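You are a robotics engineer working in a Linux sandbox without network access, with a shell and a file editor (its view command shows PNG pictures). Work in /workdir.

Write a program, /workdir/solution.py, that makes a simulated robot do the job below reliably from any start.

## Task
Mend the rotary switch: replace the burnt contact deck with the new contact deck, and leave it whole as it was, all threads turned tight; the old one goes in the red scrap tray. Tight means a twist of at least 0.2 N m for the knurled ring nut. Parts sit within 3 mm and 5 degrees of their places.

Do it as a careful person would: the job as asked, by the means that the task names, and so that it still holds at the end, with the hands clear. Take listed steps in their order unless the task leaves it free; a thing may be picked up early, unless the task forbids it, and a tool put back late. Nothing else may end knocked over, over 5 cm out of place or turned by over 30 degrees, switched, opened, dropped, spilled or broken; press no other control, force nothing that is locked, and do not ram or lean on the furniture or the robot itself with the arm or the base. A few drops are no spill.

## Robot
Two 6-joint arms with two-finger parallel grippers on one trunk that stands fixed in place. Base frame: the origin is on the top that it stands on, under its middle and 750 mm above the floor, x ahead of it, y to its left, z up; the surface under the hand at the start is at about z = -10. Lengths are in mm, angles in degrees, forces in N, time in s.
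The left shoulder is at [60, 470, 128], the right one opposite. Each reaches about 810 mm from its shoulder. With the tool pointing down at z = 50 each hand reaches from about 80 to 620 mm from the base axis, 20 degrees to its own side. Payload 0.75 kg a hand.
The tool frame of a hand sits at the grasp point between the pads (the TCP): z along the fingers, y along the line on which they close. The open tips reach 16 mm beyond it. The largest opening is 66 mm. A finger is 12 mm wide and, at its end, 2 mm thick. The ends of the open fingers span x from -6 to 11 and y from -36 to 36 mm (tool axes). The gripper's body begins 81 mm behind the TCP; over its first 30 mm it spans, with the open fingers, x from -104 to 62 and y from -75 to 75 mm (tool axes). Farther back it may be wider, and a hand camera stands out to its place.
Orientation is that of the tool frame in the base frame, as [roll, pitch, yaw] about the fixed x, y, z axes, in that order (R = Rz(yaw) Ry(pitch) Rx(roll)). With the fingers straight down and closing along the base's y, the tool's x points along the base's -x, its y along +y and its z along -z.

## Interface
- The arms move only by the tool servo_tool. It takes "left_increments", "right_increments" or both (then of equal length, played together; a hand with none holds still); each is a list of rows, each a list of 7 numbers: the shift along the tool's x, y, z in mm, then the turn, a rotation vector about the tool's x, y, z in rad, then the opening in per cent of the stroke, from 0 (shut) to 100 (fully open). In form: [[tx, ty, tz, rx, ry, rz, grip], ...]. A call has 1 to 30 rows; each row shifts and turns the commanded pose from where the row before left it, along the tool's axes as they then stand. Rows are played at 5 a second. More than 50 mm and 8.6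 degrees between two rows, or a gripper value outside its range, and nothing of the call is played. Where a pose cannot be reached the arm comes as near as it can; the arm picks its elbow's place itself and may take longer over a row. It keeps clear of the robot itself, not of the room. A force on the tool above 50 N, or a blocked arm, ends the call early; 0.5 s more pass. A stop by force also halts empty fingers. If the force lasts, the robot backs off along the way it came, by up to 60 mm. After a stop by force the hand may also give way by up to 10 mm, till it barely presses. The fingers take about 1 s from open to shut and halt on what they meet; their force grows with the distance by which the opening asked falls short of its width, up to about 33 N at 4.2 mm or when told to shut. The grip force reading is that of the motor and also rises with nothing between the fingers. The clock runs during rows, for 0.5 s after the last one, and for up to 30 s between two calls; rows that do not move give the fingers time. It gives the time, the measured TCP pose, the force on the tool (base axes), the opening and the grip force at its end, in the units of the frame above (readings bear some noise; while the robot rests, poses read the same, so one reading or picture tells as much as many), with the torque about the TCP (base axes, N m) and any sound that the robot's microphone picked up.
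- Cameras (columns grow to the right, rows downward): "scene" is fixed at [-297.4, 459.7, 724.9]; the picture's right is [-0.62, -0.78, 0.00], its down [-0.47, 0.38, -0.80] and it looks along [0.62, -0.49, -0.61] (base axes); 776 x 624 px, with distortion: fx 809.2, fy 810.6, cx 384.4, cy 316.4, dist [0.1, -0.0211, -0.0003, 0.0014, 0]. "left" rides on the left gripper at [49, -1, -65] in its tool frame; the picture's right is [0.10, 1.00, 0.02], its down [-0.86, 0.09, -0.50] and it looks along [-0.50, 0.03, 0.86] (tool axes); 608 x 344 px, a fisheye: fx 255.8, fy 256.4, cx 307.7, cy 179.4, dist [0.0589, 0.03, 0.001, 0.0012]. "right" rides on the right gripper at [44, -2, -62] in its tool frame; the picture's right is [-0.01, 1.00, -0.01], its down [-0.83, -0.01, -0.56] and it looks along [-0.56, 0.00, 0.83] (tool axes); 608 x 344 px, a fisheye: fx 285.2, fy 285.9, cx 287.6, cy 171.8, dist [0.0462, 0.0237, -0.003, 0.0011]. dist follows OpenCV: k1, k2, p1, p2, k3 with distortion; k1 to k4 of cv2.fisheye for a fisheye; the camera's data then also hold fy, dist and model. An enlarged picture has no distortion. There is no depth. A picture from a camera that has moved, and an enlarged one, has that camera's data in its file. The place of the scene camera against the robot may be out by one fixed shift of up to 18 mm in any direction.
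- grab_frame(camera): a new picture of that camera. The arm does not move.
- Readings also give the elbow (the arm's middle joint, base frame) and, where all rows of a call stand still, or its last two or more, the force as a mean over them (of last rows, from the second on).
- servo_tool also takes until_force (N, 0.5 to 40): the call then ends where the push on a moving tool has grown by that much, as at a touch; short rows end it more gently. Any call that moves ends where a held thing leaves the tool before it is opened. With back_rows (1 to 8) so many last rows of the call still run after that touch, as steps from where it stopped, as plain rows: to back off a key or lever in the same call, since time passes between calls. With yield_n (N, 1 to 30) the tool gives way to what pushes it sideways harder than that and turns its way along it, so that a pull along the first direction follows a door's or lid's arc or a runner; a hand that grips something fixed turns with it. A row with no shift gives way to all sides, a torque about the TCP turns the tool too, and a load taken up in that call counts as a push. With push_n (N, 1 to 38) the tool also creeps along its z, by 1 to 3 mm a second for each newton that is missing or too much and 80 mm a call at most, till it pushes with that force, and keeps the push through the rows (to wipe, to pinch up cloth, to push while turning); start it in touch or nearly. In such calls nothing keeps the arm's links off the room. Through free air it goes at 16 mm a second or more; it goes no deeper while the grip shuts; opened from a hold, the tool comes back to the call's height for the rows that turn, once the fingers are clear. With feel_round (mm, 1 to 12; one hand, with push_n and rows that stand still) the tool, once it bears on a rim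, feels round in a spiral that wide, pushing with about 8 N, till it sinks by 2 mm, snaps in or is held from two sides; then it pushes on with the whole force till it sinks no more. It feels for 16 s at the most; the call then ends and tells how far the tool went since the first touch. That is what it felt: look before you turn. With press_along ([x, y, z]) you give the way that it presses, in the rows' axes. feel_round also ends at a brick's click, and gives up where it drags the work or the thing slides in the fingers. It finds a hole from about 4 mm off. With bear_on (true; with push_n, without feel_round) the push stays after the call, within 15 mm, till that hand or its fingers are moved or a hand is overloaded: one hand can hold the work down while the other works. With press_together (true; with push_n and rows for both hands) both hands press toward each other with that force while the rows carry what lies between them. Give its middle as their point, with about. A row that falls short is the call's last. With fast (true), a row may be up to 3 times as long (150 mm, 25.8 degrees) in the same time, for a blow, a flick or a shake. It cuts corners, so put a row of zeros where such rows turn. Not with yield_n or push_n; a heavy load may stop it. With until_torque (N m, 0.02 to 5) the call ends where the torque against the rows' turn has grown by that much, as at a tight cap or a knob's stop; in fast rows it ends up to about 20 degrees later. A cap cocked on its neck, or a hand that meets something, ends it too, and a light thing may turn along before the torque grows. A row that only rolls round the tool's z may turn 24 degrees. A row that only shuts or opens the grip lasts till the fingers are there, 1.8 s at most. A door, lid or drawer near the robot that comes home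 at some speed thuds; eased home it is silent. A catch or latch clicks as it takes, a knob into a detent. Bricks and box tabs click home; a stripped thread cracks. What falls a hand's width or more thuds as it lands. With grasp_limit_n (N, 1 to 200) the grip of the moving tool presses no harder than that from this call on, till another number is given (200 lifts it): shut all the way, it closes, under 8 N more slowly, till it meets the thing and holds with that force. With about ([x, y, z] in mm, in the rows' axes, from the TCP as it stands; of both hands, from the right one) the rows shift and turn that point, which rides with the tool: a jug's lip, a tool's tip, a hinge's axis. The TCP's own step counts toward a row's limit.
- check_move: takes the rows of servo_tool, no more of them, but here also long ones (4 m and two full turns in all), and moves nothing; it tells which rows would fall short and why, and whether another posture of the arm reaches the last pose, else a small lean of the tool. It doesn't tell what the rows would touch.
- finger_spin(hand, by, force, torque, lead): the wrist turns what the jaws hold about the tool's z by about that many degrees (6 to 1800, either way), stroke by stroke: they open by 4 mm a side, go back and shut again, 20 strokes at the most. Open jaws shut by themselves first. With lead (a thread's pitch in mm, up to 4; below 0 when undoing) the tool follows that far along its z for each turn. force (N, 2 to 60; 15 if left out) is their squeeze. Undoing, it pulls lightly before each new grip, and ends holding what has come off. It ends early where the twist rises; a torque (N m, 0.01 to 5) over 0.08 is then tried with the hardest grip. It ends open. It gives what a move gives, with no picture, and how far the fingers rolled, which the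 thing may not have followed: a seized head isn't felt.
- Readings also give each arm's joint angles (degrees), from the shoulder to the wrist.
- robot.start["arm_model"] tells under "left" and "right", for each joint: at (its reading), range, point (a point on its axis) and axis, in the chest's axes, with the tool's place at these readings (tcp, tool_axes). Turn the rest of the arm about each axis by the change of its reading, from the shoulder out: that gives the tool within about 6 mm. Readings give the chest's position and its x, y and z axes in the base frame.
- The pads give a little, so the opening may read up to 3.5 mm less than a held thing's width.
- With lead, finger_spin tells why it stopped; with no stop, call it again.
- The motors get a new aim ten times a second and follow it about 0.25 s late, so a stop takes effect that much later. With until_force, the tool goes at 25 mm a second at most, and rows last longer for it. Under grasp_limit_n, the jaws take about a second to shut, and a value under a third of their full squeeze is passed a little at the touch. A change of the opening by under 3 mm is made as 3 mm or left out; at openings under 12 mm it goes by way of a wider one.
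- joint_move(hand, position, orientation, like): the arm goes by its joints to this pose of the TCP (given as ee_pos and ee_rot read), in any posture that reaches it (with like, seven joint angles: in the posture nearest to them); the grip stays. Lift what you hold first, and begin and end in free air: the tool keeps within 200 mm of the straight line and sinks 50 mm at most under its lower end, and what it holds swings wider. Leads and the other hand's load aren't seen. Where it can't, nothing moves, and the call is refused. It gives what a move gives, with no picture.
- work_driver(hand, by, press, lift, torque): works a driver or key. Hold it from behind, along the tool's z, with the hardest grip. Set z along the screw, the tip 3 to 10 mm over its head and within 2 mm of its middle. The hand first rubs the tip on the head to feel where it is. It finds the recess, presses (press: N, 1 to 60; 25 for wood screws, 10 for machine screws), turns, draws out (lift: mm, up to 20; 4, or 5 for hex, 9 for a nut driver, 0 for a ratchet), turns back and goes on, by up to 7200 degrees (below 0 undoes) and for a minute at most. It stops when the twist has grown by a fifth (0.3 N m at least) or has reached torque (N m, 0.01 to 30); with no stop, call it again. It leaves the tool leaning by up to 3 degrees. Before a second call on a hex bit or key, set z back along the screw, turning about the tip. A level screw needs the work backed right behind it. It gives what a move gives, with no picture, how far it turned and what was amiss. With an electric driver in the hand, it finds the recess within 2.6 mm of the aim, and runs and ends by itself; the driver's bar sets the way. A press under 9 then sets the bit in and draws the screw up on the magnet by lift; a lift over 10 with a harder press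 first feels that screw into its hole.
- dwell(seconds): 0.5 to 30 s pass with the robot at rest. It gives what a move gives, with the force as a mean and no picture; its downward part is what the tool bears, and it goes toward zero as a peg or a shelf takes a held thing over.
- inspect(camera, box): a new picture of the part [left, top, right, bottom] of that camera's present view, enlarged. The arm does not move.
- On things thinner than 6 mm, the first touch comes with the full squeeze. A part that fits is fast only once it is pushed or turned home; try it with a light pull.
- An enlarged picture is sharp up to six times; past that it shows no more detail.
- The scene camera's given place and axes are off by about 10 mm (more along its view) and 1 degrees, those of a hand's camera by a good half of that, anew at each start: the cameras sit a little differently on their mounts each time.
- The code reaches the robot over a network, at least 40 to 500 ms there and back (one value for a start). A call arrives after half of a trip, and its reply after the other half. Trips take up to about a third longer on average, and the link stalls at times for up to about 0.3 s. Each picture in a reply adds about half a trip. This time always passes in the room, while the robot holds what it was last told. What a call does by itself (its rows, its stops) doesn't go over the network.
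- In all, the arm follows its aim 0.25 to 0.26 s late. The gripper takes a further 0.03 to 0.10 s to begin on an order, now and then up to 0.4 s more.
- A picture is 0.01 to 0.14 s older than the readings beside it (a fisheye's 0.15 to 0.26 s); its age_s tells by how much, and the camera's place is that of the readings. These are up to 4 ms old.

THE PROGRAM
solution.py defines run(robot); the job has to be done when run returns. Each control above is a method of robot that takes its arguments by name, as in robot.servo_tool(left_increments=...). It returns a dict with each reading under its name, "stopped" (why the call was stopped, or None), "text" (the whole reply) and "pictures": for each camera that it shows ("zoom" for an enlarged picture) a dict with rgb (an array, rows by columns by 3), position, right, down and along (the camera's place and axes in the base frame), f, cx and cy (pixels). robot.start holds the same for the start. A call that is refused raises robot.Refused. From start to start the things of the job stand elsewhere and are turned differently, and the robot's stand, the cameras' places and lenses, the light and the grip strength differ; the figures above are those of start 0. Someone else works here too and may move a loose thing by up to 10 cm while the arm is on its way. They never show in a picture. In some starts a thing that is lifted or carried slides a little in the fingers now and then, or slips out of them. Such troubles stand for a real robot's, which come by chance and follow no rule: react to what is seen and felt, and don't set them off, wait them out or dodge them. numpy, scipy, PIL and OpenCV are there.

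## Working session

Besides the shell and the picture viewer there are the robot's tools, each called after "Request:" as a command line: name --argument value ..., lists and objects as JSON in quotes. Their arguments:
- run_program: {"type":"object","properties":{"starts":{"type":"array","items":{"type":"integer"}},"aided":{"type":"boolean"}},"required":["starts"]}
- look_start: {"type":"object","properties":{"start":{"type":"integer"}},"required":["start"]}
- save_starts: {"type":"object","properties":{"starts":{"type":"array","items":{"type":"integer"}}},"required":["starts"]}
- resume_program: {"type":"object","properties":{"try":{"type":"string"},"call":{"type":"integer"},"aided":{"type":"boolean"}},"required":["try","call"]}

Start 0 reads:
time: 0.0
left_ee_pos: [324.2, 143.2, 252.1]
left_ee_rot: [179.3, -0.5, 179.9]
left_force: [0.3, 0.0, 0.6]
left_wrist_torque: [0.02, 0.0, -0.01]
left_grip_width: 66.1
left_grip_force: 0.0
left_joint angles: [51.1, 13.2, 0.0, 68.1, 0.0, 99.6, 50.9]
left_elbow: [140.0, 371.9, 406.0]
right_ee_pos: [333.5, -119.6, 252.1]
right_ee_rot: [-179.5, -0.5, -180.0]
right_force: [-0.2, 0.2, 0.0]
right_wrist_torque: [0.0, 0.01, 0.0]
right_grip_width: 66.1
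right_grip_force: 0.1
right_joint angles: [52.0, 18.7, 0.0, 60.0, 0.1, 102.0, 51.9]
right_elbow: [154.0, -349.9, 392.9]
chest position: [-0.1, -0.0, 128.0]
chest axes: [[1.0, 0.0, 0.0], [0.0, 1.0, 0.0], [0.0, 0.0, 1.0]]
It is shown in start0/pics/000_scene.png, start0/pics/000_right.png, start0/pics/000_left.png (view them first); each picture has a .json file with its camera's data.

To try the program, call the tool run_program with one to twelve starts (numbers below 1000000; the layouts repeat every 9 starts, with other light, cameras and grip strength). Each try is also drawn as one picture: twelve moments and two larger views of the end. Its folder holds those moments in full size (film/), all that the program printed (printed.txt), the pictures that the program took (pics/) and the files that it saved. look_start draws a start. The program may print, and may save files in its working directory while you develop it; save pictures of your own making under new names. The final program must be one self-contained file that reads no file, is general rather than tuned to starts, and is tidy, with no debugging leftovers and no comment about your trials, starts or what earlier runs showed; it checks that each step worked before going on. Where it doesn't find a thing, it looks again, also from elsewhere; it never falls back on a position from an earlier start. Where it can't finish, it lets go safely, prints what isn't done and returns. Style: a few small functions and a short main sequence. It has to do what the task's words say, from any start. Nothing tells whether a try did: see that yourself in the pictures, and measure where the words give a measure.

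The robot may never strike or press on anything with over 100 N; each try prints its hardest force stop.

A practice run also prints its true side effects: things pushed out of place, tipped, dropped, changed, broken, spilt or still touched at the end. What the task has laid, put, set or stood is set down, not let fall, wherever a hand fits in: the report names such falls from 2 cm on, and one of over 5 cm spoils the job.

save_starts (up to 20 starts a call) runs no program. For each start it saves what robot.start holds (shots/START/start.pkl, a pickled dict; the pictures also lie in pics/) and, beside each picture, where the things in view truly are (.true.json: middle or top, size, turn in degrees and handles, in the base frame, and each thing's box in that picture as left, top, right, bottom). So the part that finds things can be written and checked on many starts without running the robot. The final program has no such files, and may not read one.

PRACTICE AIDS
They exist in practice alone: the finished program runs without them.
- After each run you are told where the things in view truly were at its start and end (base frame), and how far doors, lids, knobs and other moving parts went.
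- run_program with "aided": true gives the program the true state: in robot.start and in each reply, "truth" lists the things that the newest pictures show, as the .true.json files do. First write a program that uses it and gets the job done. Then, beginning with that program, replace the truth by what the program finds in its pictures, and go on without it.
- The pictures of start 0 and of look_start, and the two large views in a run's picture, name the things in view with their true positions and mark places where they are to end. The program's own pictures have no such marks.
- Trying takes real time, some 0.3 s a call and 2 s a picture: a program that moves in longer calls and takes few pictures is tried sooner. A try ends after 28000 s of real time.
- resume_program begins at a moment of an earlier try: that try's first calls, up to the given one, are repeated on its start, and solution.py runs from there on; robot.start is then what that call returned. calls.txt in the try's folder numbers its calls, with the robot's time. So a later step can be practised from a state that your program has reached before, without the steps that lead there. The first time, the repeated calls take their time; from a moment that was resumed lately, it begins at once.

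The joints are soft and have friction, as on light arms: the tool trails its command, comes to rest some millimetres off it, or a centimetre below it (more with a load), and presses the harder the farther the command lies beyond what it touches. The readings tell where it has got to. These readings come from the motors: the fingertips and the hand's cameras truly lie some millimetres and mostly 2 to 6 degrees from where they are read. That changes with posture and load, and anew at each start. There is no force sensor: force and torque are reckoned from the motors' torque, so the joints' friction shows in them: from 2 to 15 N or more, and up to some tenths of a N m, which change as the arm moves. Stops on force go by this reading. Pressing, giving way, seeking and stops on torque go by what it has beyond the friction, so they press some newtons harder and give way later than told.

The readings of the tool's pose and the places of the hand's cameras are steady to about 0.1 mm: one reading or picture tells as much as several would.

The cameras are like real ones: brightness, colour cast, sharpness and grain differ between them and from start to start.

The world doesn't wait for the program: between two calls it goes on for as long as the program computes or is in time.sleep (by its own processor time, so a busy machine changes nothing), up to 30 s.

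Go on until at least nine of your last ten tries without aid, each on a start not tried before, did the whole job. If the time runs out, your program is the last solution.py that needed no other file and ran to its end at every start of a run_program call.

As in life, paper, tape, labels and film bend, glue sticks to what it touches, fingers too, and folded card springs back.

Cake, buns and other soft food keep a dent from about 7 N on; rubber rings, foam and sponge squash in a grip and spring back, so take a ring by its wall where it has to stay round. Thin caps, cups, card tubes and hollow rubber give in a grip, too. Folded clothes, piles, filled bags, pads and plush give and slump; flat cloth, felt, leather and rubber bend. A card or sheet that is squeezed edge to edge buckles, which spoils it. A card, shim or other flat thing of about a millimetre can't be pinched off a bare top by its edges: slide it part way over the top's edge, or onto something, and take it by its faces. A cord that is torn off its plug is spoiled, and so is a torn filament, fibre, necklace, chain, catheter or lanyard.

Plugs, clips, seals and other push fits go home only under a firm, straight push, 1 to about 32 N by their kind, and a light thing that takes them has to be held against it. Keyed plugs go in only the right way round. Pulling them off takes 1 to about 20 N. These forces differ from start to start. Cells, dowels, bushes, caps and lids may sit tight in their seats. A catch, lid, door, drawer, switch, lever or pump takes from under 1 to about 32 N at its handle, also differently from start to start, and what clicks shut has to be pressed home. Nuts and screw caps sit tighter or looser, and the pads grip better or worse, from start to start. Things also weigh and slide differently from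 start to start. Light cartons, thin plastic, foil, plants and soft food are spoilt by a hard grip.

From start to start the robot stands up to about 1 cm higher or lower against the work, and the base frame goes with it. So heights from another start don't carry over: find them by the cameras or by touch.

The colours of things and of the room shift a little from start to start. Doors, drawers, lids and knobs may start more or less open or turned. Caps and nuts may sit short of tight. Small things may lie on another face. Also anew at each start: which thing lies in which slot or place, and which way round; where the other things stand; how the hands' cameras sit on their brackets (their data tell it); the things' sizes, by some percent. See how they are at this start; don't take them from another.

```bash
cd /workdir; ls -laR . | head -60; cat start0/pics/*.json; nproc; free -g; python3 -V
```

```text
.:
total 16
drwxr-xr-x  4 agent agent 4096 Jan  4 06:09 .
drwxr-xr-x 22 root  root  4096 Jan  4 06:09 ..
drwxr-xr-x  2 agent agent 4096 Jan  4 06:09 pics
drwxr-xr-x  3 agent agent 4096 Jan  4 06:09 start0

./pics:
total 8
drwxr-xr-x 2 agent agent 4096 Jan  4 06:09 .
drwxr-xr-x 4 agent agent 4096 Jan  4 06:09 ..

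./start0:
total 12
drwxr-xr-x 3 agent agent 4096 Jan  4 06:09 .
drwxr-xr-x 4 agent agent 4096 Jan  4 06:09 ..
drwxr-xr-x 2 agent agent 4096 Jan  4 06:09 pics

./start0/pics:
total 1180
drwxr-xr-x 2 agent agent   4096 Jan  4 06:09 .
drwxr-xr-x 3 agent agent   4096 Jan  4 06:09 ..
-rw-r--r-- 1 agent agent    265 Jan  1  1970 000_left.json
-rw-r--r-- 1 agent agent 252303 Jan  1  1970 000_left.png
-rw-r--r-- 1 agent agent    266 Jan  1  1970 000_right.json
-rw-r--r-- 1 agent agent 293509 Jan  1  1970 000_right.png
-rw-r--r-- 1 agent agent    271 Jan  1  1970 000_scene.json
-rw-r--r-- 1 agent agent 638178 Jan  1  1970 000_scene.png
{"position": [276.4, 141.2, 318.3], "right": [-0.0952, 0.9954, -0.0072], "down": [0.8635, 0.0862, 0.497], "along": [0.4954, 0.0411, -0.8677], "f": 255.8, "cx": 307.7, "cy": 179.4, "fy": 256.4, "dist": [0.0589, 0.03, 0.001, 0.0012], "model": "fisheye", "age_s": 0.2}{"position": [288.8, -120.5, 315.4], "right": [0.01, 1.0, 0.0008], "down": [0.831, -0.0087, 0.5561], "along": [0.5561, -0.0049, -0.8311], "f": 285.2, "cx": 287.6, "cy": 171.8, "fy": 285.9, "dist": [0.0462, 0.0237, -0.003, 0.0011], "model": "fisheye", "age_s": 0.228}{"position": [-297.4, 459.7, 724.9], "right": [-0.6221, -0.7829, 0.0], "down": [-0.4745, 0.377, -0.7954], "along": [0.6228, -0.4948, -0.606], "f": 809.2, "cx": 384.4, "cy": 316.4, "fy": 810.6, "dist": [0.1, -0.0211, -0.0003, 0.0014, 0], "model": "radial", "age_s": 0.028}2
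               total        used        free      shared  buff/cache   available
Mem:               3           0           3           0           0           3
Swap:              0           0           0
Python 3.13.15
```

View /workdir/start0/pics/000_scene.png

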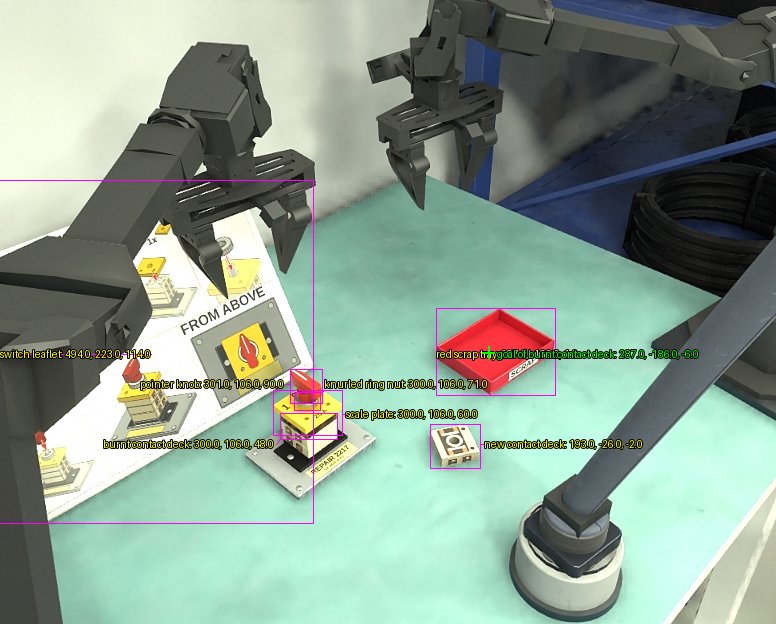

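View /workdir/start0/pics/000_right.png

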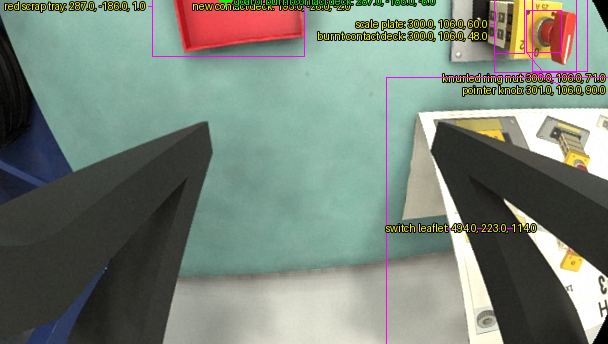

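View /workdir/start0/pics/000_left.png

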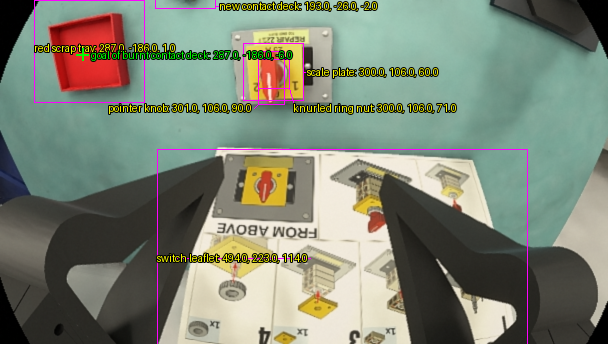

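Request:
save_starts --starts '[0,1,2,3,4,5,6,7,8,9,10,11,12,13,14,15,16,17]'

```text
shots/0: start.pkl, pics/000_scene.true.json, pics/000_right.true.json, pics/000_left.true.json
shots/1: start.pkl, pics/000_scene.true.json, pics/000_right.true.json, pics/000_left.true.json
shots/2: start.pkl, pics/000_scene.true.json, pics/000_right.true.json, pics/000_left.true.json
shots/3: start.pkl, pics/000_scene.true.json, pics/000_right.true.json, pics/000_left.true.json
shots/4: start.pkl, pics/000_scene.true.json, pics/000_right.true.json, pics/000_left.true.json
shots/5: start.pkl, pics/000_scene.true.json, pics/000_right.true.json, pics/000_left.true.json
shots/6: start.pkl, pics/000_scene.true.json, pics/000_right.true.json, pics/000_left.true.json
shots/7: start.pkl, pics/000_scene.true.json, pics/000_right.true.json, pics/000_left.true.json
shots/8: start.pkl, pics/000_scene.true.json, pics/000_right.true.json, pics/000_left.true.json
shots/9: start.pkl, pics/000_scene.true.json, pics/000_right.true.json, pics/000_left.true.json
shots/10: start.pkl, pics/000_scene.true.json, pics/000_right.true.json, pics/000_left.true.json
shots/11: start.pkl, pics/000_scene.true.json, pics/000_right.true.json, pics/000_left.true.json
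shots/12: start.pkl, pics/000_scene.true.json, pics/000_right.true.json, pics/000_left.true.json
shots/13: start.pkl, pics/000_scene.true.json, pics/000_right.true.json, pics/000_left.true.json
shots/14: start.pkl, pics/000_scene.true.json, pics/000_right.true.json, pics/000_left.true.json
shots/15: start.pkl, pics/000_scene.true.json, pics/000_right.true.json, pics/000_left.true.json
shots/16: start.pkl, pics/000_scene.true.json, pics/000_right.true.json, pics/000_left.true.json
shots/17: start.pkl, pics/000_scene.true.json, pics/000_right.true.json, pics/000_left.true.json
```

```bash
cd /workdir; ls -R shots/0; cat shots/0/pics/000_scene.true.json; python3 -c "
import pickle
s=pickle.load(open('shots/0/start.pkl','rb'))
for k,v in s.items():
    if k=='pictures':
        for c,p in v.items(): print(c,{a:(b if a!='rgb' else b.shape) for a,b in p.items()})
    else: print(k,':',v)
"; pip list 2>/dev/null
```

```text
shots/0:
pics
start.pkl

shots/0/pics:
000_left.json
000_left.png
000_left.true.json
000_right.json
000_right.png
000_right.true.json
000_scene.json
000_scene.png
000_scene.true.json
{"time_s": 0.0, "things": [{"name": "new contact deck", "centre": [193.0, -26.0, -2.0], "size": [51.0, 46.0, 15.0], "yaw": -24.0, "tilt": 0, "foot_top_z": [-10.0, 6.0], "box": [430, 424, 480, 468]}, {"name": "scale plate", "centre": [300.0, 106.0, 60.0], "size": [56.0, 56.0, 9.0], "yaw": -82.0, "tilt": 0, "foot_top_z": [55.0, 64.0], "box": [273, 390, 342, 435]}, {"name": "knurled ring nut", "centre": [300.0, 106.0, 71.0], "size": [29.0, 29.0, 11.0], "yaw": -3.0, "tilt": 0, "foot_top_z": [66.0, 77.0], "box": [294, 392, 320, 410]}, {"name": "pointer knob", "centre": [301.0, 106.0, 90.0], "size": [21.0, 46.0, 26.0], "yaw": -82.0, "tilt": 0, "foot_top_z": [77.0, 103.0], "box": [290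, 369, 322, 403]}, {"name": "burnt contact deck", "centre": [300.0, 106.0, 48.0], "size": [51.0, 46.0, 15.0], "yaw": -82.0, "tilt": 0, "foot_top_z": [40.0, 55.0], "box": [280, 413, 337, 439]}, {"name": "red scrap tray", "top": [287.0, -186.0, -6.0], "size": [118.0, 91.0], "yaw": -86.0}, {"name": "switch leaflet", "centre": [494.0, 223.0, 114.0], "size": [392.0, 180.0, 247.0], "yaw": -85.0, "tilt": 0, "foot_top_z": [-10.0, 238.0], "box": [-10, 180, 313, 523]}, {"name": "red scrap tray", "centre": [287.0, -186.0, 1.0], "size": [126.0, 99.0, 22.0], "yaw": -86.0, "tilt": 0, "foot_top_z": [-10.0, 12.0], "box": [436, 308, 555, 395]}]}stopped : None
text : time: 0.0
left_ee_pos: [324.2, 143.2, 252.1]
left_ee_rot: [179.3, -0.5, 179.9]
left_force: [0.3, 0.0, 0.6]
left_wrist_torque: [0.02, 0.0, -0.01]
left_grip_width: 66.1
left_grip_force: 0.0
left_joint angles: [51.1, 13.2, 0.0, 68.1, 0.0, 99.6, 50.9]
left_elbow: [140.0, 371.9, 406.0]
right_ee_pos: [333.5, -119.6, 252.1]
right_ee_rot: [-179.5, -0.5, -180.0]
right_force: [-0.2, 0.2, 0.0]
right_wrist_torque: [0.0, 0.01, 0.0]
right_grip_width: 66.1
right_grip_force: 0.1
right_joint angles: [52.0, 18.7, 0.0, 60.0, 0.1, 102.0, 51.9]
right_elbow: [154.0, -349.9, 392.9]
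chest position: [-0.1, -0.0, 128.0]
chest axes: [[1.0, 0.0, 0.0], [0.0, 1.0, 0.0], [0.0, 0.0, 1.0]]
time : 0.0
left_ee_pos : [324.2, 143.2, 252.1]
left_ee_rot : [179.3, -0.5, 179.9]
left_force : [0.3, 0.0, 0.6]
left_wrist_torque : [0.02, 0.0, -0.01]
left_grip_width : 66.1
left_grip_force : 0.0
left_joint angles : [51.1, 13.2, 0.0, 68.1, 0.0, 99.6, 50.9]
left_elbow : [140.0, 371.9, 406.0]
right_ee_pos : [333.5, -119.6, 252.1]
right_ee_rot : [-179.5, -0.5, -180.0]
right_force : [-0.2, 0.2, 0.0]
right_wrist_torque : [0.0, 0.01, 0.0]
right_grip_width : 66.1
right_grip_force : 0.1
right_joint angles : [52.0, 18.7, 0.0, 60.0, 0.1, 102.0, 51.9]
right_elbow : [154.0, -349.9, 392.9]
chest position : [-0.1, -0.0, 128.0]
chest axes : [[1.0, 0.0, 0.0], [0.0, 1.0, 0.0], [0.0, 0.0, 1.0]]
scene {'position': array([-297.4,  459.7,  724.9]), 'right': array([-0.6221, -0.7829,  0.    ]), 'down': array([-0.4745,  0.377 , -0.7954]), 'along': array([ 0.6228, -0.4948, -0.606 ]), 'f': 809.2, 'cx': 384.4, 'cy': 316.4, 'fy': 810.6, 'dist': array([ 0.1   , -0.0211, -0.0003,  0.0014,  0.    ]), 'model': 'radial', 'age_s': 0.028, 'rgb': (624, 776, 3)}
right {'position': array([ 288.8, -120.5,  315.4]), 'right': array([1.e-02, 1.e+00, 8.e-04]), 'down': array([ 0.831 , -0.0087,  0.5561]), 'along': array([ 0.5561, -0.0049, -0.8311]), 'f': 285.2, 'cx': 287.6, 'cy': 171.8, 'fy': 285.9, 'dist': array([ 0.0462,  0.0237, -0.003 ,  0.0011]), 'model': 'fisheye', 'age_s': 0.228, 'rgb': (344, 608, 3)}
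left {'position': array([276.4, 141.2, 318.3]), 'right': array([-0.0952,  0.9954, -0.0072]), 'down': array([0.8635, 0.0862, 0.497 ]), 'along': array([ 0.4954,  0.0411, -0.8677]), 'f': 255.8, 'cx': 307.7, 'cy': 179.4, 'fy': 256.4, 'dist': array([0.0589, 0.03  , 0.001 , 0.0012]), 'model': 'fisheye', 'age_s': 0.2, 'rgb': (344, 608, 3)}
arm_model : {'left': {'at': [51.05, 13.22, 0.01, 68.06, -0.01, 99.57, 50.93], 'range': [[-175.0, 175.0], [-104.0, 70.0], [0.0, 0.0], [2.0, 178.0], [-175.0, 175.0], [-105.0, 126.0], [-175.0, 175.0]], 'point': [[60.0, 470.0, -48.0], [60.0, 470.0, 0.0], [60.0, 470.0, 0.0], [139.6, 371.6, 278.5], [263.8, 217.8, 308.8], [325.9, 140.9, 324.0], [325.0, 142.2, 219.2]], 'axis': [[0.0, 0.0, -1.0], [0.7777, 0.6286, 0.0], [0.0, 0.0, 0.0], [0.7777, 0.6286, 0.0], [-0.6213, 0.7688, -0.1516], [0.7777, 0.6286, 0.0001], [0.0092, -0.0116, 0.9999]], 'slides': [False, False, False, False, False, False, False], 'tcp': [324.2, 143.3, 124.2], 'tool_axes': [[-1.0, 0.0013, 0.0084], [0.0014, 0.9999, 0.0115], [-0.0084, 0.0116, -0.9999]]}, 'right': {'at': [51.99, 18.75, 0.0, 59.96, 0.05, 102.04, 51.9], 'range': [[-175.0, 175.0], [-104.0, 70.0], [0.0, 0.0], [2.0, 178.0], [-175.0, 175.0], [-105.0, 126.0], [-175.0, 175.0]], 'point': [[60.0, -470.0, -48.0], [60.0, -470.0, 0.0], [60.0, -470.0, 0.0], [154.1, -349.6, 265.0], [274.9, -195.1, 304.2], [335.3, -117.8, 323.8], [334.4, -118.8, 219.0]], 'axis': [[0.0, 0.0, 1.0], [-0.7879, 0.6158, 0.0], [0.0, 0.0, 0.0], [-0.7879, 0.6158, 0.0], [0.6039, 0.7726, 0.1959], [-0.788, 0.6157, 0.0009], [-0.0086, -0.0096, -0.9999]], 'slides': [False, False, False, False, False, False, False], 'tcp': [333.6, -119.7, 124.0], 'tool_axes': [[-1.0, -0.0009, 0.0079], [-0.0009, 1.0, -0.0095], [-0.0078, -0.0096, -0.9999]]}}
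```

```bash
cd /workdir; python3 -c "
import json
for i in range(18):
    t=json.load(open(f'shots/{i}/pics/000_scene.true.json'))
    print('---',i)
    for th in t['things']:
        print('  ',th['name'],th.get('centre',th.get('top')),th['size'],th['yaw'],th.get('tilt'),th.get('foot_top_z'))
"
python3 -c "
from PIL import Image
for k in range(2):
    W=Image.new('RGB',(776*3,624*3))
    for i in range(9):
        W.paste(Image.open(f'shots/{i+9*k}/pics/000_scene.png'),(776*(i%3),624*(i//3)))
    W.save(f'/tmp/m{k}.png')
"
```

```text
--- 0
   new contact deck [193.0, -26.0, -2.0] [51.0, 46.0, 15.0] -24.0 0 [-10.0, 6.0]
   scale plate [300.0, 106.0, 60.0] [56.0, 56.0, 9.0] -82.0 0 [55.0, 64.0]
   knurled ring nut [300.0, 106.0, 71.0] [29.0, 29.0, 11.0] -3.0 0 [66.0, 77.0]
   pointer knob [301.0, 106.0, 90.0] [21.0, 46.0, 26.0] -82.0 0 [77.0, 103.0]
   burnt contact deck [300.0, 106.0, 48.0] [51.0, 46.0, 15.0] -82.0 0 [40.0, 55.0]
   red scrap tray [287.0, -186.0, -6.0] [118.0, 91.0] -86.0 None None
   switch leaflet [494.0, 223.0, 114.0] [392.0, 180.0, 247.0] -85.0 0 [-10.0, 238.0]
   red scrap tray [287.0, -186.0, 1.0] [126.0, 99.0, 22.0] -86.0 0 [-10.0, 12.0]
--- 1
   new contact deck [185.0, -53.0, 2.0] [50.0, 44.0, 15.0] -48.0 0 [-6.0, 9.0]
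   scale plate [296.0, 90.0, 61.0] [54.0, 54.0, 8.0] -84.0 0 [57.0, 66.0]
   knurled ring nut [296.0, 90.0, 72.0] [28.0, 28.0, 10.0] -5.0 0 [67.0, 77.0]
   pointer knob [297.0, 90.0, 90.0] [20.0, 44.0, 25.0] -84.0 0 [78.0, 103.0]
   burnt contact deck [296.0, 90.0, 50.0] [50.0, 44.0, 15.0] -84.0 0 [42.0, 57.0]
   red scrap tray [277.0, -198.0, -2.0] [120.0, 86.0] -100.0 None None
   red scrap tray [277.0, -198.0, 6.0] [128.0, 94.0, 23.0] -100.0 0 [-6.0, 17.0]
   switch leaflet [552.0, 61.0, 122.0] [406.0, 186.0, 256.0] -89.0 0 [-6.0, 250.0]
--- 2
   new contact deck [242.0, -172.0, -1.0] [51.0, 45.0, 15.0] -74.0 0 [-9.0, 6.0]
   scale plate [307.0, -19.0, 60.0] [55.0, 55.0, 9.0] -104.0 0 [55.0, 64.0]
   knurled ring nut [307.0, -19.0, 70.0] [28.0, 28.0, 10.0] -162.0 0 [65.0, 75.0]
   pointer knob [308.0, -19.0, 89.0] [21.0, 45.0, 26.0] -104.0 0 [76.0, 102.0]
   burnt contact deck [307.0, -19.0, 48.0] [51.0, 45.0, 15.0] -104.0 0 [40.0, 55.0]
   red scrap tray [246.0, -361.0, -5.0] [118.0, 91.0] -79.0 None None
   red scrap tray [246.0, -361.0, 2.0] [126.0, 98.0, 22.0] -79.0 0 [-9.0, 14.0]
--- 3
   new contact deck [114.0, -14.0, 5.0] [50.0, 45.0, 15.0] -70.0 0 [-2.0, 13.0]
   scale plate [305.0, 25.0, 65.0] [54.0, 54.0, 8.0] -102.0 0 [61.0, 70.0]
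   knurled ring nut [305.0, 25.0, 75.0] [28.0, 28.0, 10.0] 155.0 0 [70.0, 80.0]
   pointer knob [306.0, 25.0, 94.0] [20.0, 45.0, 25.0] -102.0 0 [82.0, 107.0]
   burnt contact deck [305.0, 25.0, 54.0] [50.0, 45.0, 15.0] -102.0 0 [46.0, 61.0]
   red scrap tray [335.0, -136.0, 2.0] [121.0, 90.0] -99.0 None None
   red scrap tray [335.0, -136.0, 10.0] [129.0, 98.0, 24.0] -99.0 0 [-2.0, 22.0]
   switch leaflet [592.0, 64.0, 121.0] [390.0, 179.0, 246.0] -100.0 0 [-2.0, 244.0]
--- 4
   new contact deck [176.0, -25.0, 2.0] [53.0, 48.0, 16.0] -53.0 0 [-6.0, 10.0]
   scale plate [240.0, 93.0, 66.0] [58.0, 58.0, 9.0] -76.0 0 [62.0, 70.0]
   knurled ring nut [240.0, 93.0, 77.0] [30.0, 30.0, 11.0] 163.0 0 [71.0, 82.0]
   pointer knob [240.0, 94.0, 97.0] [22.0, 48.0, 27.0] -76.0 0 [84.0, 111.0]
   burnt contact deck [240.0, 93.0, 54.0] [53.0, 48.0, 16.0] -76.0 0 [46.0, 62.0]
   red scrap tray [369.0, -160.0, -2.0] [114.0, 90.0] -91.0 None None
   switch leaflet [440.0, 226.0, 132.0] [437.0, 200.0, 276.0] -71.0 0 [-6.0, 270.0]
   red scrap tray [369.0, -160.0, 5.0] [122.0, 98.0, 22.0] -91.0 0 [-6.0, 16.0]
--- 5
   new contact deck [133.0, -4.0, 2.0] [52.0, 46.0, 15.0] -87.0 0 [-6.0, 10.0]
   scale plate [298.0, 71.0, 64.0] [56.0, 56.0, 9.0] -86.0 0 [60.0, 68.0]
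   knurled ring nut [298.0, 71.0, 75.0] [29.0, 29.0, 11.0] -127.0 0 [69.0, 80.0]
   pointer knob [298.0, 71.0, 94.0] [21.0, 46.0, 26.0] -86.0 0 [81.0, 107.0]
   burnt contact deck [298.0, 71.0, 52.0] [52.0, 46.0, 15.0] -86.0 0 [44.0, 60.0]
   red scrap tray [392.0, -260.0, -2.0] [115.0, 90.0] -68.0 None None
   switch leaflet [498.0, 184.0, 132.0] [438.0, 201.0, 276.0] -69.0 0 [-6.0, 271.0]
   red scrap tray [392.0, -260.0, 5.0] [123.0, 98.0, 22.0] -68.0 0 [-6.0, 16.0]
--- 6
   new contact deck [200.0, -138.0, 4.0] [50.0, 44.0, 15.0] -80.0 0 [-4.0, 11.0]
   scale plate [310.0, 11.0, 64.0] [54.0, 54.0, 8.0] -101.0 0 [59.0, 68.0]
   knurled ring nut [310.0, 11.0, 73.0] [28.0, 28.0, 10.0] 38.0 0 [68.0, 78.0]
   pointer knob [311.0, 11.0, 93.0] [20.0, 44.0, 25.0] -101.0 0 [80.0, 105.0]
   burnt contact deck [310.0, 11.0, 52.0] [50.0, 44.0, 15.0] -101.0 0 [45.0, 59.0]
   red scrap tray [435.0, -273.0, 0.0] [121.0, 85.0] -128.0 None None
   switch leaflet [477.0, 76.0, 134.0] [436.0, 200.0, 276.0] -100.0 0 [-4.0, 272.0]
   red scrap tray [435.0, -273.0, 8.0] [129.0, 93.0, 23.0] -128.0 0 [-4.0, 20.0]
--- 7
   new contact deck [119.0, -58.0, 4.0] [51.0, 45.0, 15.0] -100.0 0 [-4.0, 12.0]
   scale plate [326.0, 17.0, 65.0] [55.0, 55.0, 8.0] -100.0 0 [61.0, 69.0]
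   knurled ring nut [326.0, 17.0, 76.0] [28.0, 28.0, 10.0] 168.0 0 [71.0, 81.0]
   pointer knob [327.0, 17.0, 94.0] [21.0, 45.0, 26.0] -100.0 0 [82.0, 107.0]
   burnt contact deck [326.0, 17.0, 53.0] [51.0, 45.0, 15.0] -100.0 0 [46.0, 61.0]
   red scrap tray [364.0, -238.0, 0.0] [122.0, 85.0] -105.0 None None
   switch leaflet [506.0, 65.0, 134.0] [435.0, 200.0, 275.0] -98.0 0 [-4.0, 271.0]
   red scrap tray [364.0, -238.0, 8.0] [130.0, 93.0, 24.0] -105.0 0 [-4.0, 20.0]
--- 8
   new contact deck [248.0, -45.0, 1.0] [50.0, 45.0, 15.0] -114.0 0 [-6.0, 8.0]
   scale plate [292.0, 84.0, 61.0] [54.0, 54.0, 8.0] -87.0 0 [57.0, 65.0]
   knurled ring nut [292.0, 84.0, 72.0] [28.0, 28.0, 10.0] -58.0 0 [67.0, 77.0]
   pointer knob [293.0, 84.0, 90.0] [20.0, 45.0, 25.0] -87.0 0 [77.0, 102.0]
   burnt contact deck [292.0, 84.0, 49.0] [50.0, 45.0, 15.0] -87.0 0 [42.0, 57.0]
   red scrap tray [411.0, -163.0, -3.0] [114.0, 87.0] -88.0 None None
   switch leaflet [485.0, 187.0, 122.0] [406.0, 186.0, 257.0] -78.0 0 [-6.0, 250.0]
   red scrap tray [411.0, -163.0, 5.0] [122.0, 94.0, 23.0] -88.0 0 [-6.0, 16.0]
--- 9
   new contact deck [193.0, -26.0, -2.0] [51.0, 46.0, 15.0] -24.0 0 [-10.0, 6.0]
   scale plate [300.0, 106.0, 60.0] [56.0, 56.0, 9.0] -82.0 0 [55.0, 64.0]
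   knurled ring nut [300.0, 106.0, 71.0] [29.0, 29.0, 11.0] -3.0 0 [66.0, 77.0]
   pointer knob [301.0, 106.0, 90.0] [21.0, 46.0, 26.0] -82.0 0 [77.0, 103.0]
   burnt contact deck [300.0, 106.0, 48.0] [51.0, 46.0, 15.0] -82.0 0 [40.0, 55.0]
   red scrap tray [287.0, -186.0, -6.0] [118.0, 91.0] -86.0 None None
   switch leaflet [494.0, 223.0, 114.0] [392.0, 180.0, 247.0] -85.0 0 [-10.0, 238.0]
   red scrap tray [287.0, -186.0, 1.0] [126.0, 99.0, 22.0] -86.0 0 [-10.0, 12.0]
--- 10
   new contact deck [185.0, -53.0, 2.0] [50.0, 44.0, 15.0] -48.0 0 [-6.0, 9.0]
   scale plate [296.0, 90.0, 61.0] [54.0, 54.0, 8.0] -84.0 0 [57.0, 66.0]
   knurled ring nut [296.0, 90.0, 72.0] [28.0, 28.0, 10.0] -5.0 0 [67.0, 77.0]
   pointer knob [297.0, 90.0, 90.0] [20.0, 44.0, 25.0] -84.0 0 [78.0, 103.0]
   burnt contact deck [296.0, 90.0, 50.0] [50.0, 44.0, 15.0] -84.0 0 [42.0, 57.0]
   red scrap tray [277.0, -198.0, -2.0] [120.0, 86.0] -100.0 None None
   red scrap tray [277.0, -198.0, 6.0] [128.0, 94.0, 23.0] -100.0 0 [-6.0, 17.0]
   switch leaflet [552.0, 61.0, 122.0] [406.0, 186.0, 256.0] -89.0 0 [-6.0, 250.0]
--- 11
   new contact deck [242.0, -172.0, -1.0] [51.0, 45.0, 15.0] -74.0 0 [-9.0, 6.0]
   scale plate [307.0, -19.0, 60.0] [55.0, 55.0, 9.0] -104.0 0 [55.0, 64.0]
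   knurled ring nut [307.0, -19.0, 70.0] [28.0, 28.0, 10.0] -162.0 0 [65.0, 75.0]
   pointer knob [308.0, -19.0, 89.0] [21.0, 45.0, 26.0] -104.0 0 [76.0, 102.0]
   burnt contact deck [307.0, -19.0, 48.0] [51.0, 45.0, 15.0] -104.0 0 [40.0, 55.0]
   red scrap tray [246.0, -361.0, -5.0] [118.0, 91.0] -79.0 None None
   red scrap tray [246.0, -361.0, 2.0] [126.0, 98.0, 22.0] -79.0 0 [-9.0, 14.0]
   switch leaflet [533.0, 47.0, 132.0] [445.0, 204.0, 281.0] -95.0 0 [-9.0, 273.0]
--- 12
   new contact deck [114.0, -14.0, 5.0] [50.0, 45.0, 15.0] -70.0 0 [-2.0, 13.0]
   scale plate [305.0, 25.0, 65.0] [54.0, 54.0, 8.0] -102.0 0 [61.0, 70.0]
   knurled ring nut [305.0, 25.0, 75.0] [28.0, 28.0, 10.0] 155.0 0 [70.0, 80.0]
   pointer knob [306.0, 25.0, 94.0] [20.0, 45.0, 25.0] -102.0 0 [82.0, 107.0]
   burnt contact deck [305.0, 25.0, 54.0] [50.0, 45.0, 15.0] -102.0 0 [46.0, 61.0]
   red scrap tray [335.0, -136.0, 2.0] [121.0, 90.0] -99.0 None None
   red scrap tray [335.0, -136.0, 10.0] [129.0, 98.0, 24.0] -99.0 0 [-2.0, 22.0]
   switch leaflet [592.0, 64.0, 121.0] [390.0, 179.0, 246.0] -100.0 0 [-2.0, 244.0]
--- 13
   new contact deck [176.0, -25.0, 2.0] [53.0, 48.0, 16.0] -53.0 0 [-6.0, 10.0]
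   scale plate [240.0, 93.0, 66.0] [58.0, 58.0, 9.0] -76.0 0 [62.0, 70.0]
   knurled ring nut [240.0, 93.0, 77.0] [30.0, 30.0, 11.0] 163.0 0 [71.0, 82.0]
   pointer knob [240.0, 94.0, 97.0] [22.0, 48.0, 27.0] -76.0 0 [84.0, 111.0]
   burnt contact deck [240.0, 93.0, 54.0] [53.0, 48.0, 16.0] -76.0 0 [46.0, 62.0]
   red scrap tray [369.0, -160.0, -2.0] [114.0, 90.0] -91.0 None None
   switch leaflet [440.0, 226.0, 132.0] [437.0, 200.0, 276.0] -71.0 0 [-6.0, 270.0]
   red scrap tray [369.0, -160.0, 5.0] [122.0, 98.0, 22.0] -91.0 0 [-6.0, 16.0]
--- 14
   new contact deck [133.0, -4.0, 2.0] [52.0, 46.0, 15.0] -87.0 0 [-6.0, 10.0]
   scale plate [298.0, 71.0, 64.0] [56.0, 56.0, 9.0] -86.0 0 [60.0, 68.0]
   knurled ring nut [298.0, 71.0, 75.0] [29.0, 29.0, 11.0] -127.0 0 [69.0, 80.0]
   pointer knob [298.0, 71.0, 94.0] [21.0, 46.0, 26.0] -86.0 0 [81.0, 107.0]
   burnt contact deck [298.0, 71.0, 52.0] [52.0, 46.0, 15.0] -86.0 0 [44.0, 60.0]
   red scrap tray [392.0, -260.0, -2.0] [115.0, 90.0] -68.0 None None
   switch leaflet [498.0, 184.0, 132.0] [438.0, 201.0, 276.0] -69.0 0 [-6.0, 271.0]
   red scrap tray [392.0, -260.0, 5.0] [123.0, 98.0, 22.0] -68.0 0 [-6.0, 16.0]
--- 15
   new contact deck [200.0, -138.0, 4.0] [50.0, 44.0, 15.0] -80.0 0 [-4.0, 11.0]
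   scale plate [310.0, 11.0, 64.0] [54.0, 54.0, 8.0] -101.0 0 [59.0, 68.0]
   knurled ring nut [310.0, 11.0, 73.0] [28.0, 28.0, 10.0] 38.0 0 [68.0, 78.0]
   pointer knob [311.0, 11.0, 93.0] [20.0, 44.0, 25.0] -101.0 0 [80.0, 105.0]
   burnt contact deck [310.0, 11.0, 52.0] [50.0, 44.0, 15.0] -101.0 0 [45.0, 59.0]
   red scrap tray [435.0, -273.0, 0.0] [121.0, 85.0] -128.0 None None
   red scrap tray [435.0, -273.0, 8.0] [129.0, 93.0, 23.0] -128.0 0 [-4.0, 20.0]
   switch leaflet [477.0, 76.0, 134.0] [436.0, 200.0, 276.0] -100.0 0 [-4.0, 272.0]
--- 16
   new contact deck [119.0, -58.0, 4.0] [51.0, 45.0, 15.0] -100.0 0 [-4.0, 12.0]
   scale plate [326.0, 17.0, 65.0] [55.0, 55.0, 8.0] -100.0 0 [61.0, 69.0]
   knurled ring nut [326.0, 17.0, 76.0] [28.0, 28.0, 10.0] 168.0 0 [71.0, 81.0]
   pointer knob [327.0, 17.0, 94.0] [21.0, 45.0, 26.0] -100.0 0 [82.0, 107.0]
   burnt contact deck [326.0, 17.0, 53.0] [51.0, 45.0, 15.0] -100.0 0 [46.0, 61.0]
   red scrap tray [364.0, -237.0, 0.0] [122.0, 85.0] -105.0 None None
   switch leaflet [506.0, 65.0, 134.0] [435.0, 200.0, 275.0] -98.0 0 [-4.0, 271.0]
   red scrap tray [364.0, -237.0, 8.0] [130.0, 93.0, 24.0] -105.0 0 [-4.0, 20.0]
--- 17
   new contact deck [248.0, -45.0, 1.0] [50.0, 45.0, 15.0] -114.0 0 [-6.0, 8.0]
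   scale plate [292.0, 84.0, 61.0] [54.0, 54.0, 8.0] -87.0 0 [57.0, 65.0]
   knurled ring nut [292.0, 84.0, 72.0] [28.0, 28.0, 10.0] -58.0 0 [67.0, 77.0]
   pointer knob [293.0, 84.0, 90.0] [20.0, 45.0, 25.0] -87.0 0 [77.0, 102.0]
   burnt contact deck [292.0, 84.0, 49.0] [50.0, 45.0, 15.0] -87.0 0 [42.0, 57.0]
   red scrap tray [411.0, -163.0, -3.0] [114.0, 87.0] -88.0 None None
   switch leaflet [485.0, 187.0, 122.0] [406.0, 186.0, 257.0] -78.0 0 [-6.0, 250.0]
   red scrap tray [411.0, -163.0, 5.0] [122.0, 94.0, 23.0] -88.0 0 [-6.0, 16.0]
```

View /tmp/m0.png

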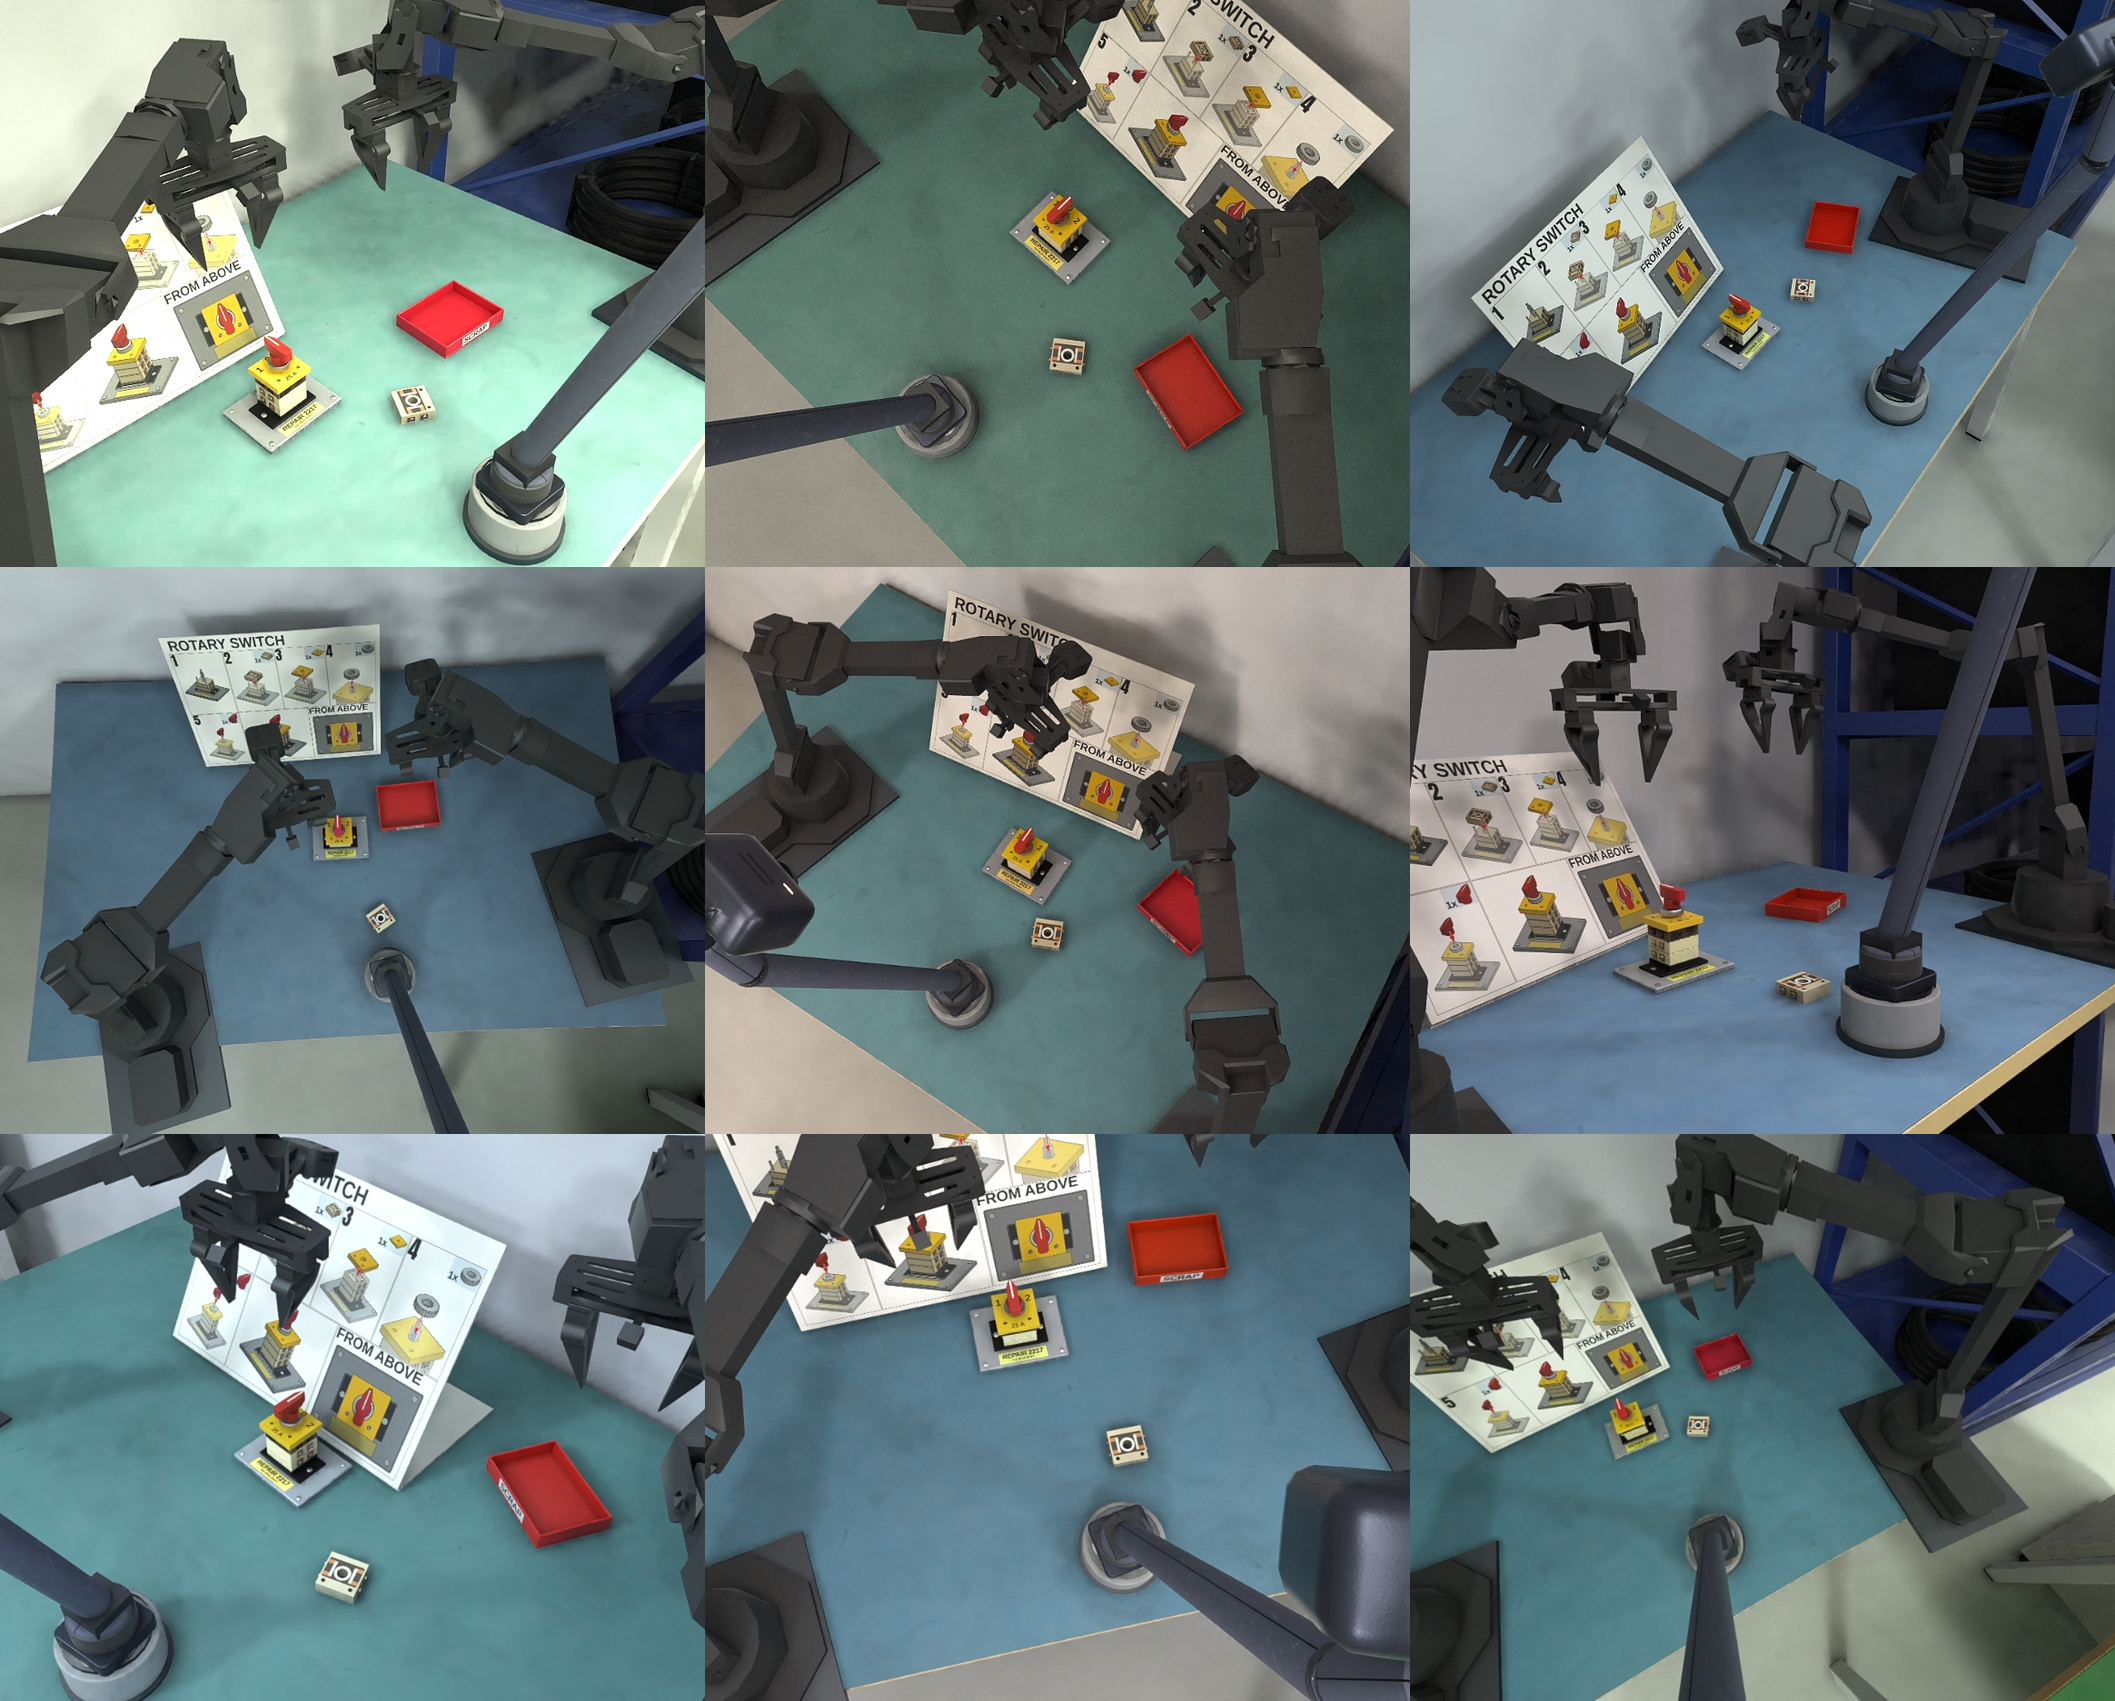

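```bash
cd /workdir; cat > solution.py <<'EOF'
import numpy as np
def run(robot):
    s = robot.start
    print(s.keys())
    for th in s['truth'] if isinstance(s['truth'], list) else []:
        print(th)
    print(s['truth'])
    import pickle
    for box in ([150,0,450,250],[330,360,420,430],[160,60,300,170],[280,60,420,170],[180,130,320,240]):
        r = robot.inspect(camera='scene', box=box)
        print(r['text'], {k:(v if k!='rgb' else v.shape) for k,v in r['pictures']['zoom'].items()})
    r = robot.grab_frame(camera='left')
    print(r.keys(), r['text'])
    r = robot.inspect(camera='left', box=[200,0,400,150])
    print(r['text'], {k:(v if k!='rgb' else v.shape) for k,v in r['pictures']['zoom'].items()})
    r = robot.inspect(camera='left', box=[0,0,608,344])
    print(r['text'], {k:(v if k!='rgb' else v.shape) for k,v in r['pictures']['zoom'].items()})
EOF
```

```text
(no output)
```

Request:
run_program --starts '[3]' --aided true

```text
start 3: the program ran to its end; ended at 1 s after 8 calls; force stops 0; side effects: none; picture: runs/002_start3/film.png
truly, at the start (base frame, mm): new contact deck middle [114.0, -14.0, 5.0], turned -70.0 degrees; scale plate middle [305.0, 25.0, 65.0], turned -102.0 degrees; knurled ring nut middle [305.0, 25.0, 75.0], turned 155.0 degrees; pointer knob middle [306.0, 25.0, 94.0], turned -102.0 degrees; burnt contact deck middle [305.0, 25.0, 54.0], turned -102.0 degrees; red scrap tray top [335.0, -136.0, 2.0], turned -99.0 degrees; red scrap tray middle [335.0, -136.0, 10.0], turned -99.0 degrees; switch leaflet middle [592.0, 64.0, 121.0], turned -100.0 degrees
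truly, at the end (base frame, mm): new contact deck middle [114.0, -14.0, 5.0], turned -70.0 degrees; scale plate middle [305.0, 25.0, 65.0], turned -102.0 degrees; knurled ring nut middle [305.0, 25.0, 75.0], turned 155.0 degrees; pointer knob middle [306.0, 25.0, 94.0], turned -102.0 degrees; burnt contact deck middle [305.0, 25.0, 54.0], turned -102.0 degrees; red scrap tray top [335.0, -136.0, 2.0], turned -99.0 degrees; red scrap tray middle [335.0, -136.0, 10.0], turned -99.0 degrees; switch leaflet middle [592.0, 64.0, 121.0], turned -100.0 degrees
 [121.0, 90.0], 'yaw': -99.0}, {'name': 'red scrap tray', 'centre': [335.0, -136.0, 10.0], 'size': [129.0, 98.0, 24.0], 'yaw': -99.0, 'tilt': 0, 'foot_top_z': [-2.0, 22.0]}, {'name': 'switch leaflet', 'centre': [592.0, 64.0, 121.0], 'size': [390.0, 179.0, 246.0], 'yaw': -100.0, 'tilt': 0, 'foot_top_z': [-2.0, 244.0]}]
2.61 times; it has an f, cx and cy of its own {'position': array([  72.9,   35.7, 1019. ]), 'right': array([-0.2442, -0.9697,  0.    ]), 'down': array([-0.9522,  0.2398, -0.1893]), 'along': array([ 0.1836, -0.0462, -0.9819]), 'f': 1364.5, 'cx': 634.2, 'cy': 803.9, 'age_s': 0.071, 'rgb': (628, 776, 3)}
8.63 times; it has an f, cx and cy of its own {'position': array([  72.9,   35.7, 1019. ]), 'right': array([-0.2442, -0.9697,  0.    ]), 'down': array([-0.9522,  0.2398, -0.1893]), 'along': array([ 0.1836, -0.0462, -0.9819]), 'f': 4511.2, 'cx': 574.1, 'cy': -343.3, 'age_s': 0.094, 'rgb': (628, 776, 3)}
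5.68 times; it has an f, cx and cy of its own {'position': array([  72.9,   35.7, 1019. ]), 'right': array([-0.2442, -0.9697,  0.    ]), 'down': array([-0.9522,  0.2398, -0.1893]), 'along': array([ 0.1836, -0.0462, -0.9819]), 'f': 2966.0, 'cx': 1312.4, 'cy': 1442.0, 'age_s': 0.074, 'rgb': (628, 776, 3)}
5.60 times; it has an f, cx and cy of its own {'position': array([  72.9,   35.7, 1019. ]), 'right': array([-0.2442, -0.9697,  0.    ]), 'down': array([-0.9522,  0.2398, -0.1893]), 'along': array([ 0.1836, -0.0462, -0.9819]), 'f': 2927.2, 'cx': 646.3, 'cy': 1433.8, 'age_s': 0.097, 'rgb': (628, 776, 3)}
5.64 times; it has an f, cx and cy of its own {'position': array([  72.9,   35.7, 1019. ]), 'right': array([-0.2442, -0.9697,  0.    ]), 'down': array([-0.9522,  0.2398, -0.1893]), 'along': array([ 0.1836, -0.0462, -0.9819]), 'f': 2949.0, 'cx': 1203.2, 'cy': 1057.5, 'age_s': 0.077, 'rgb': (628, 776, 3)}
dict_keys(['stopped', 'text', 'taken', 'truth', 'pictures']) taken
2.63 times; it has an f, cx and cy of its own {'position': array([217.8,  97.9, 349.6]), 'right': array([-0.0745,  0.9941, -0.0785]), 'down': array([0.8401, 0.105 , 0.5322]), 'along': array([ 0.5372, -0.0263, -0.843 ]), 'f': 743.2, 'cx': 313.9, 'cy': 609.5, 'age_s': 0.256, 'rgb': (608, 608, 3)}
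0.61 times; it has an f, cx and cy of its own {'position': array([217.8,  97.9, 349.6]), 'right': array([-0.0745,  0.9941, -0.0785]), 'down': array([0.8401, 0.105 , 0.5322]), 'along': array([ 0.5372, -0.0263, -0.843 ]), 'f': 172.9, 'cx': 302.1, 'cy': 310.7, 'age_s': 0.236, 'rgb': (608, 608, 3)}
```

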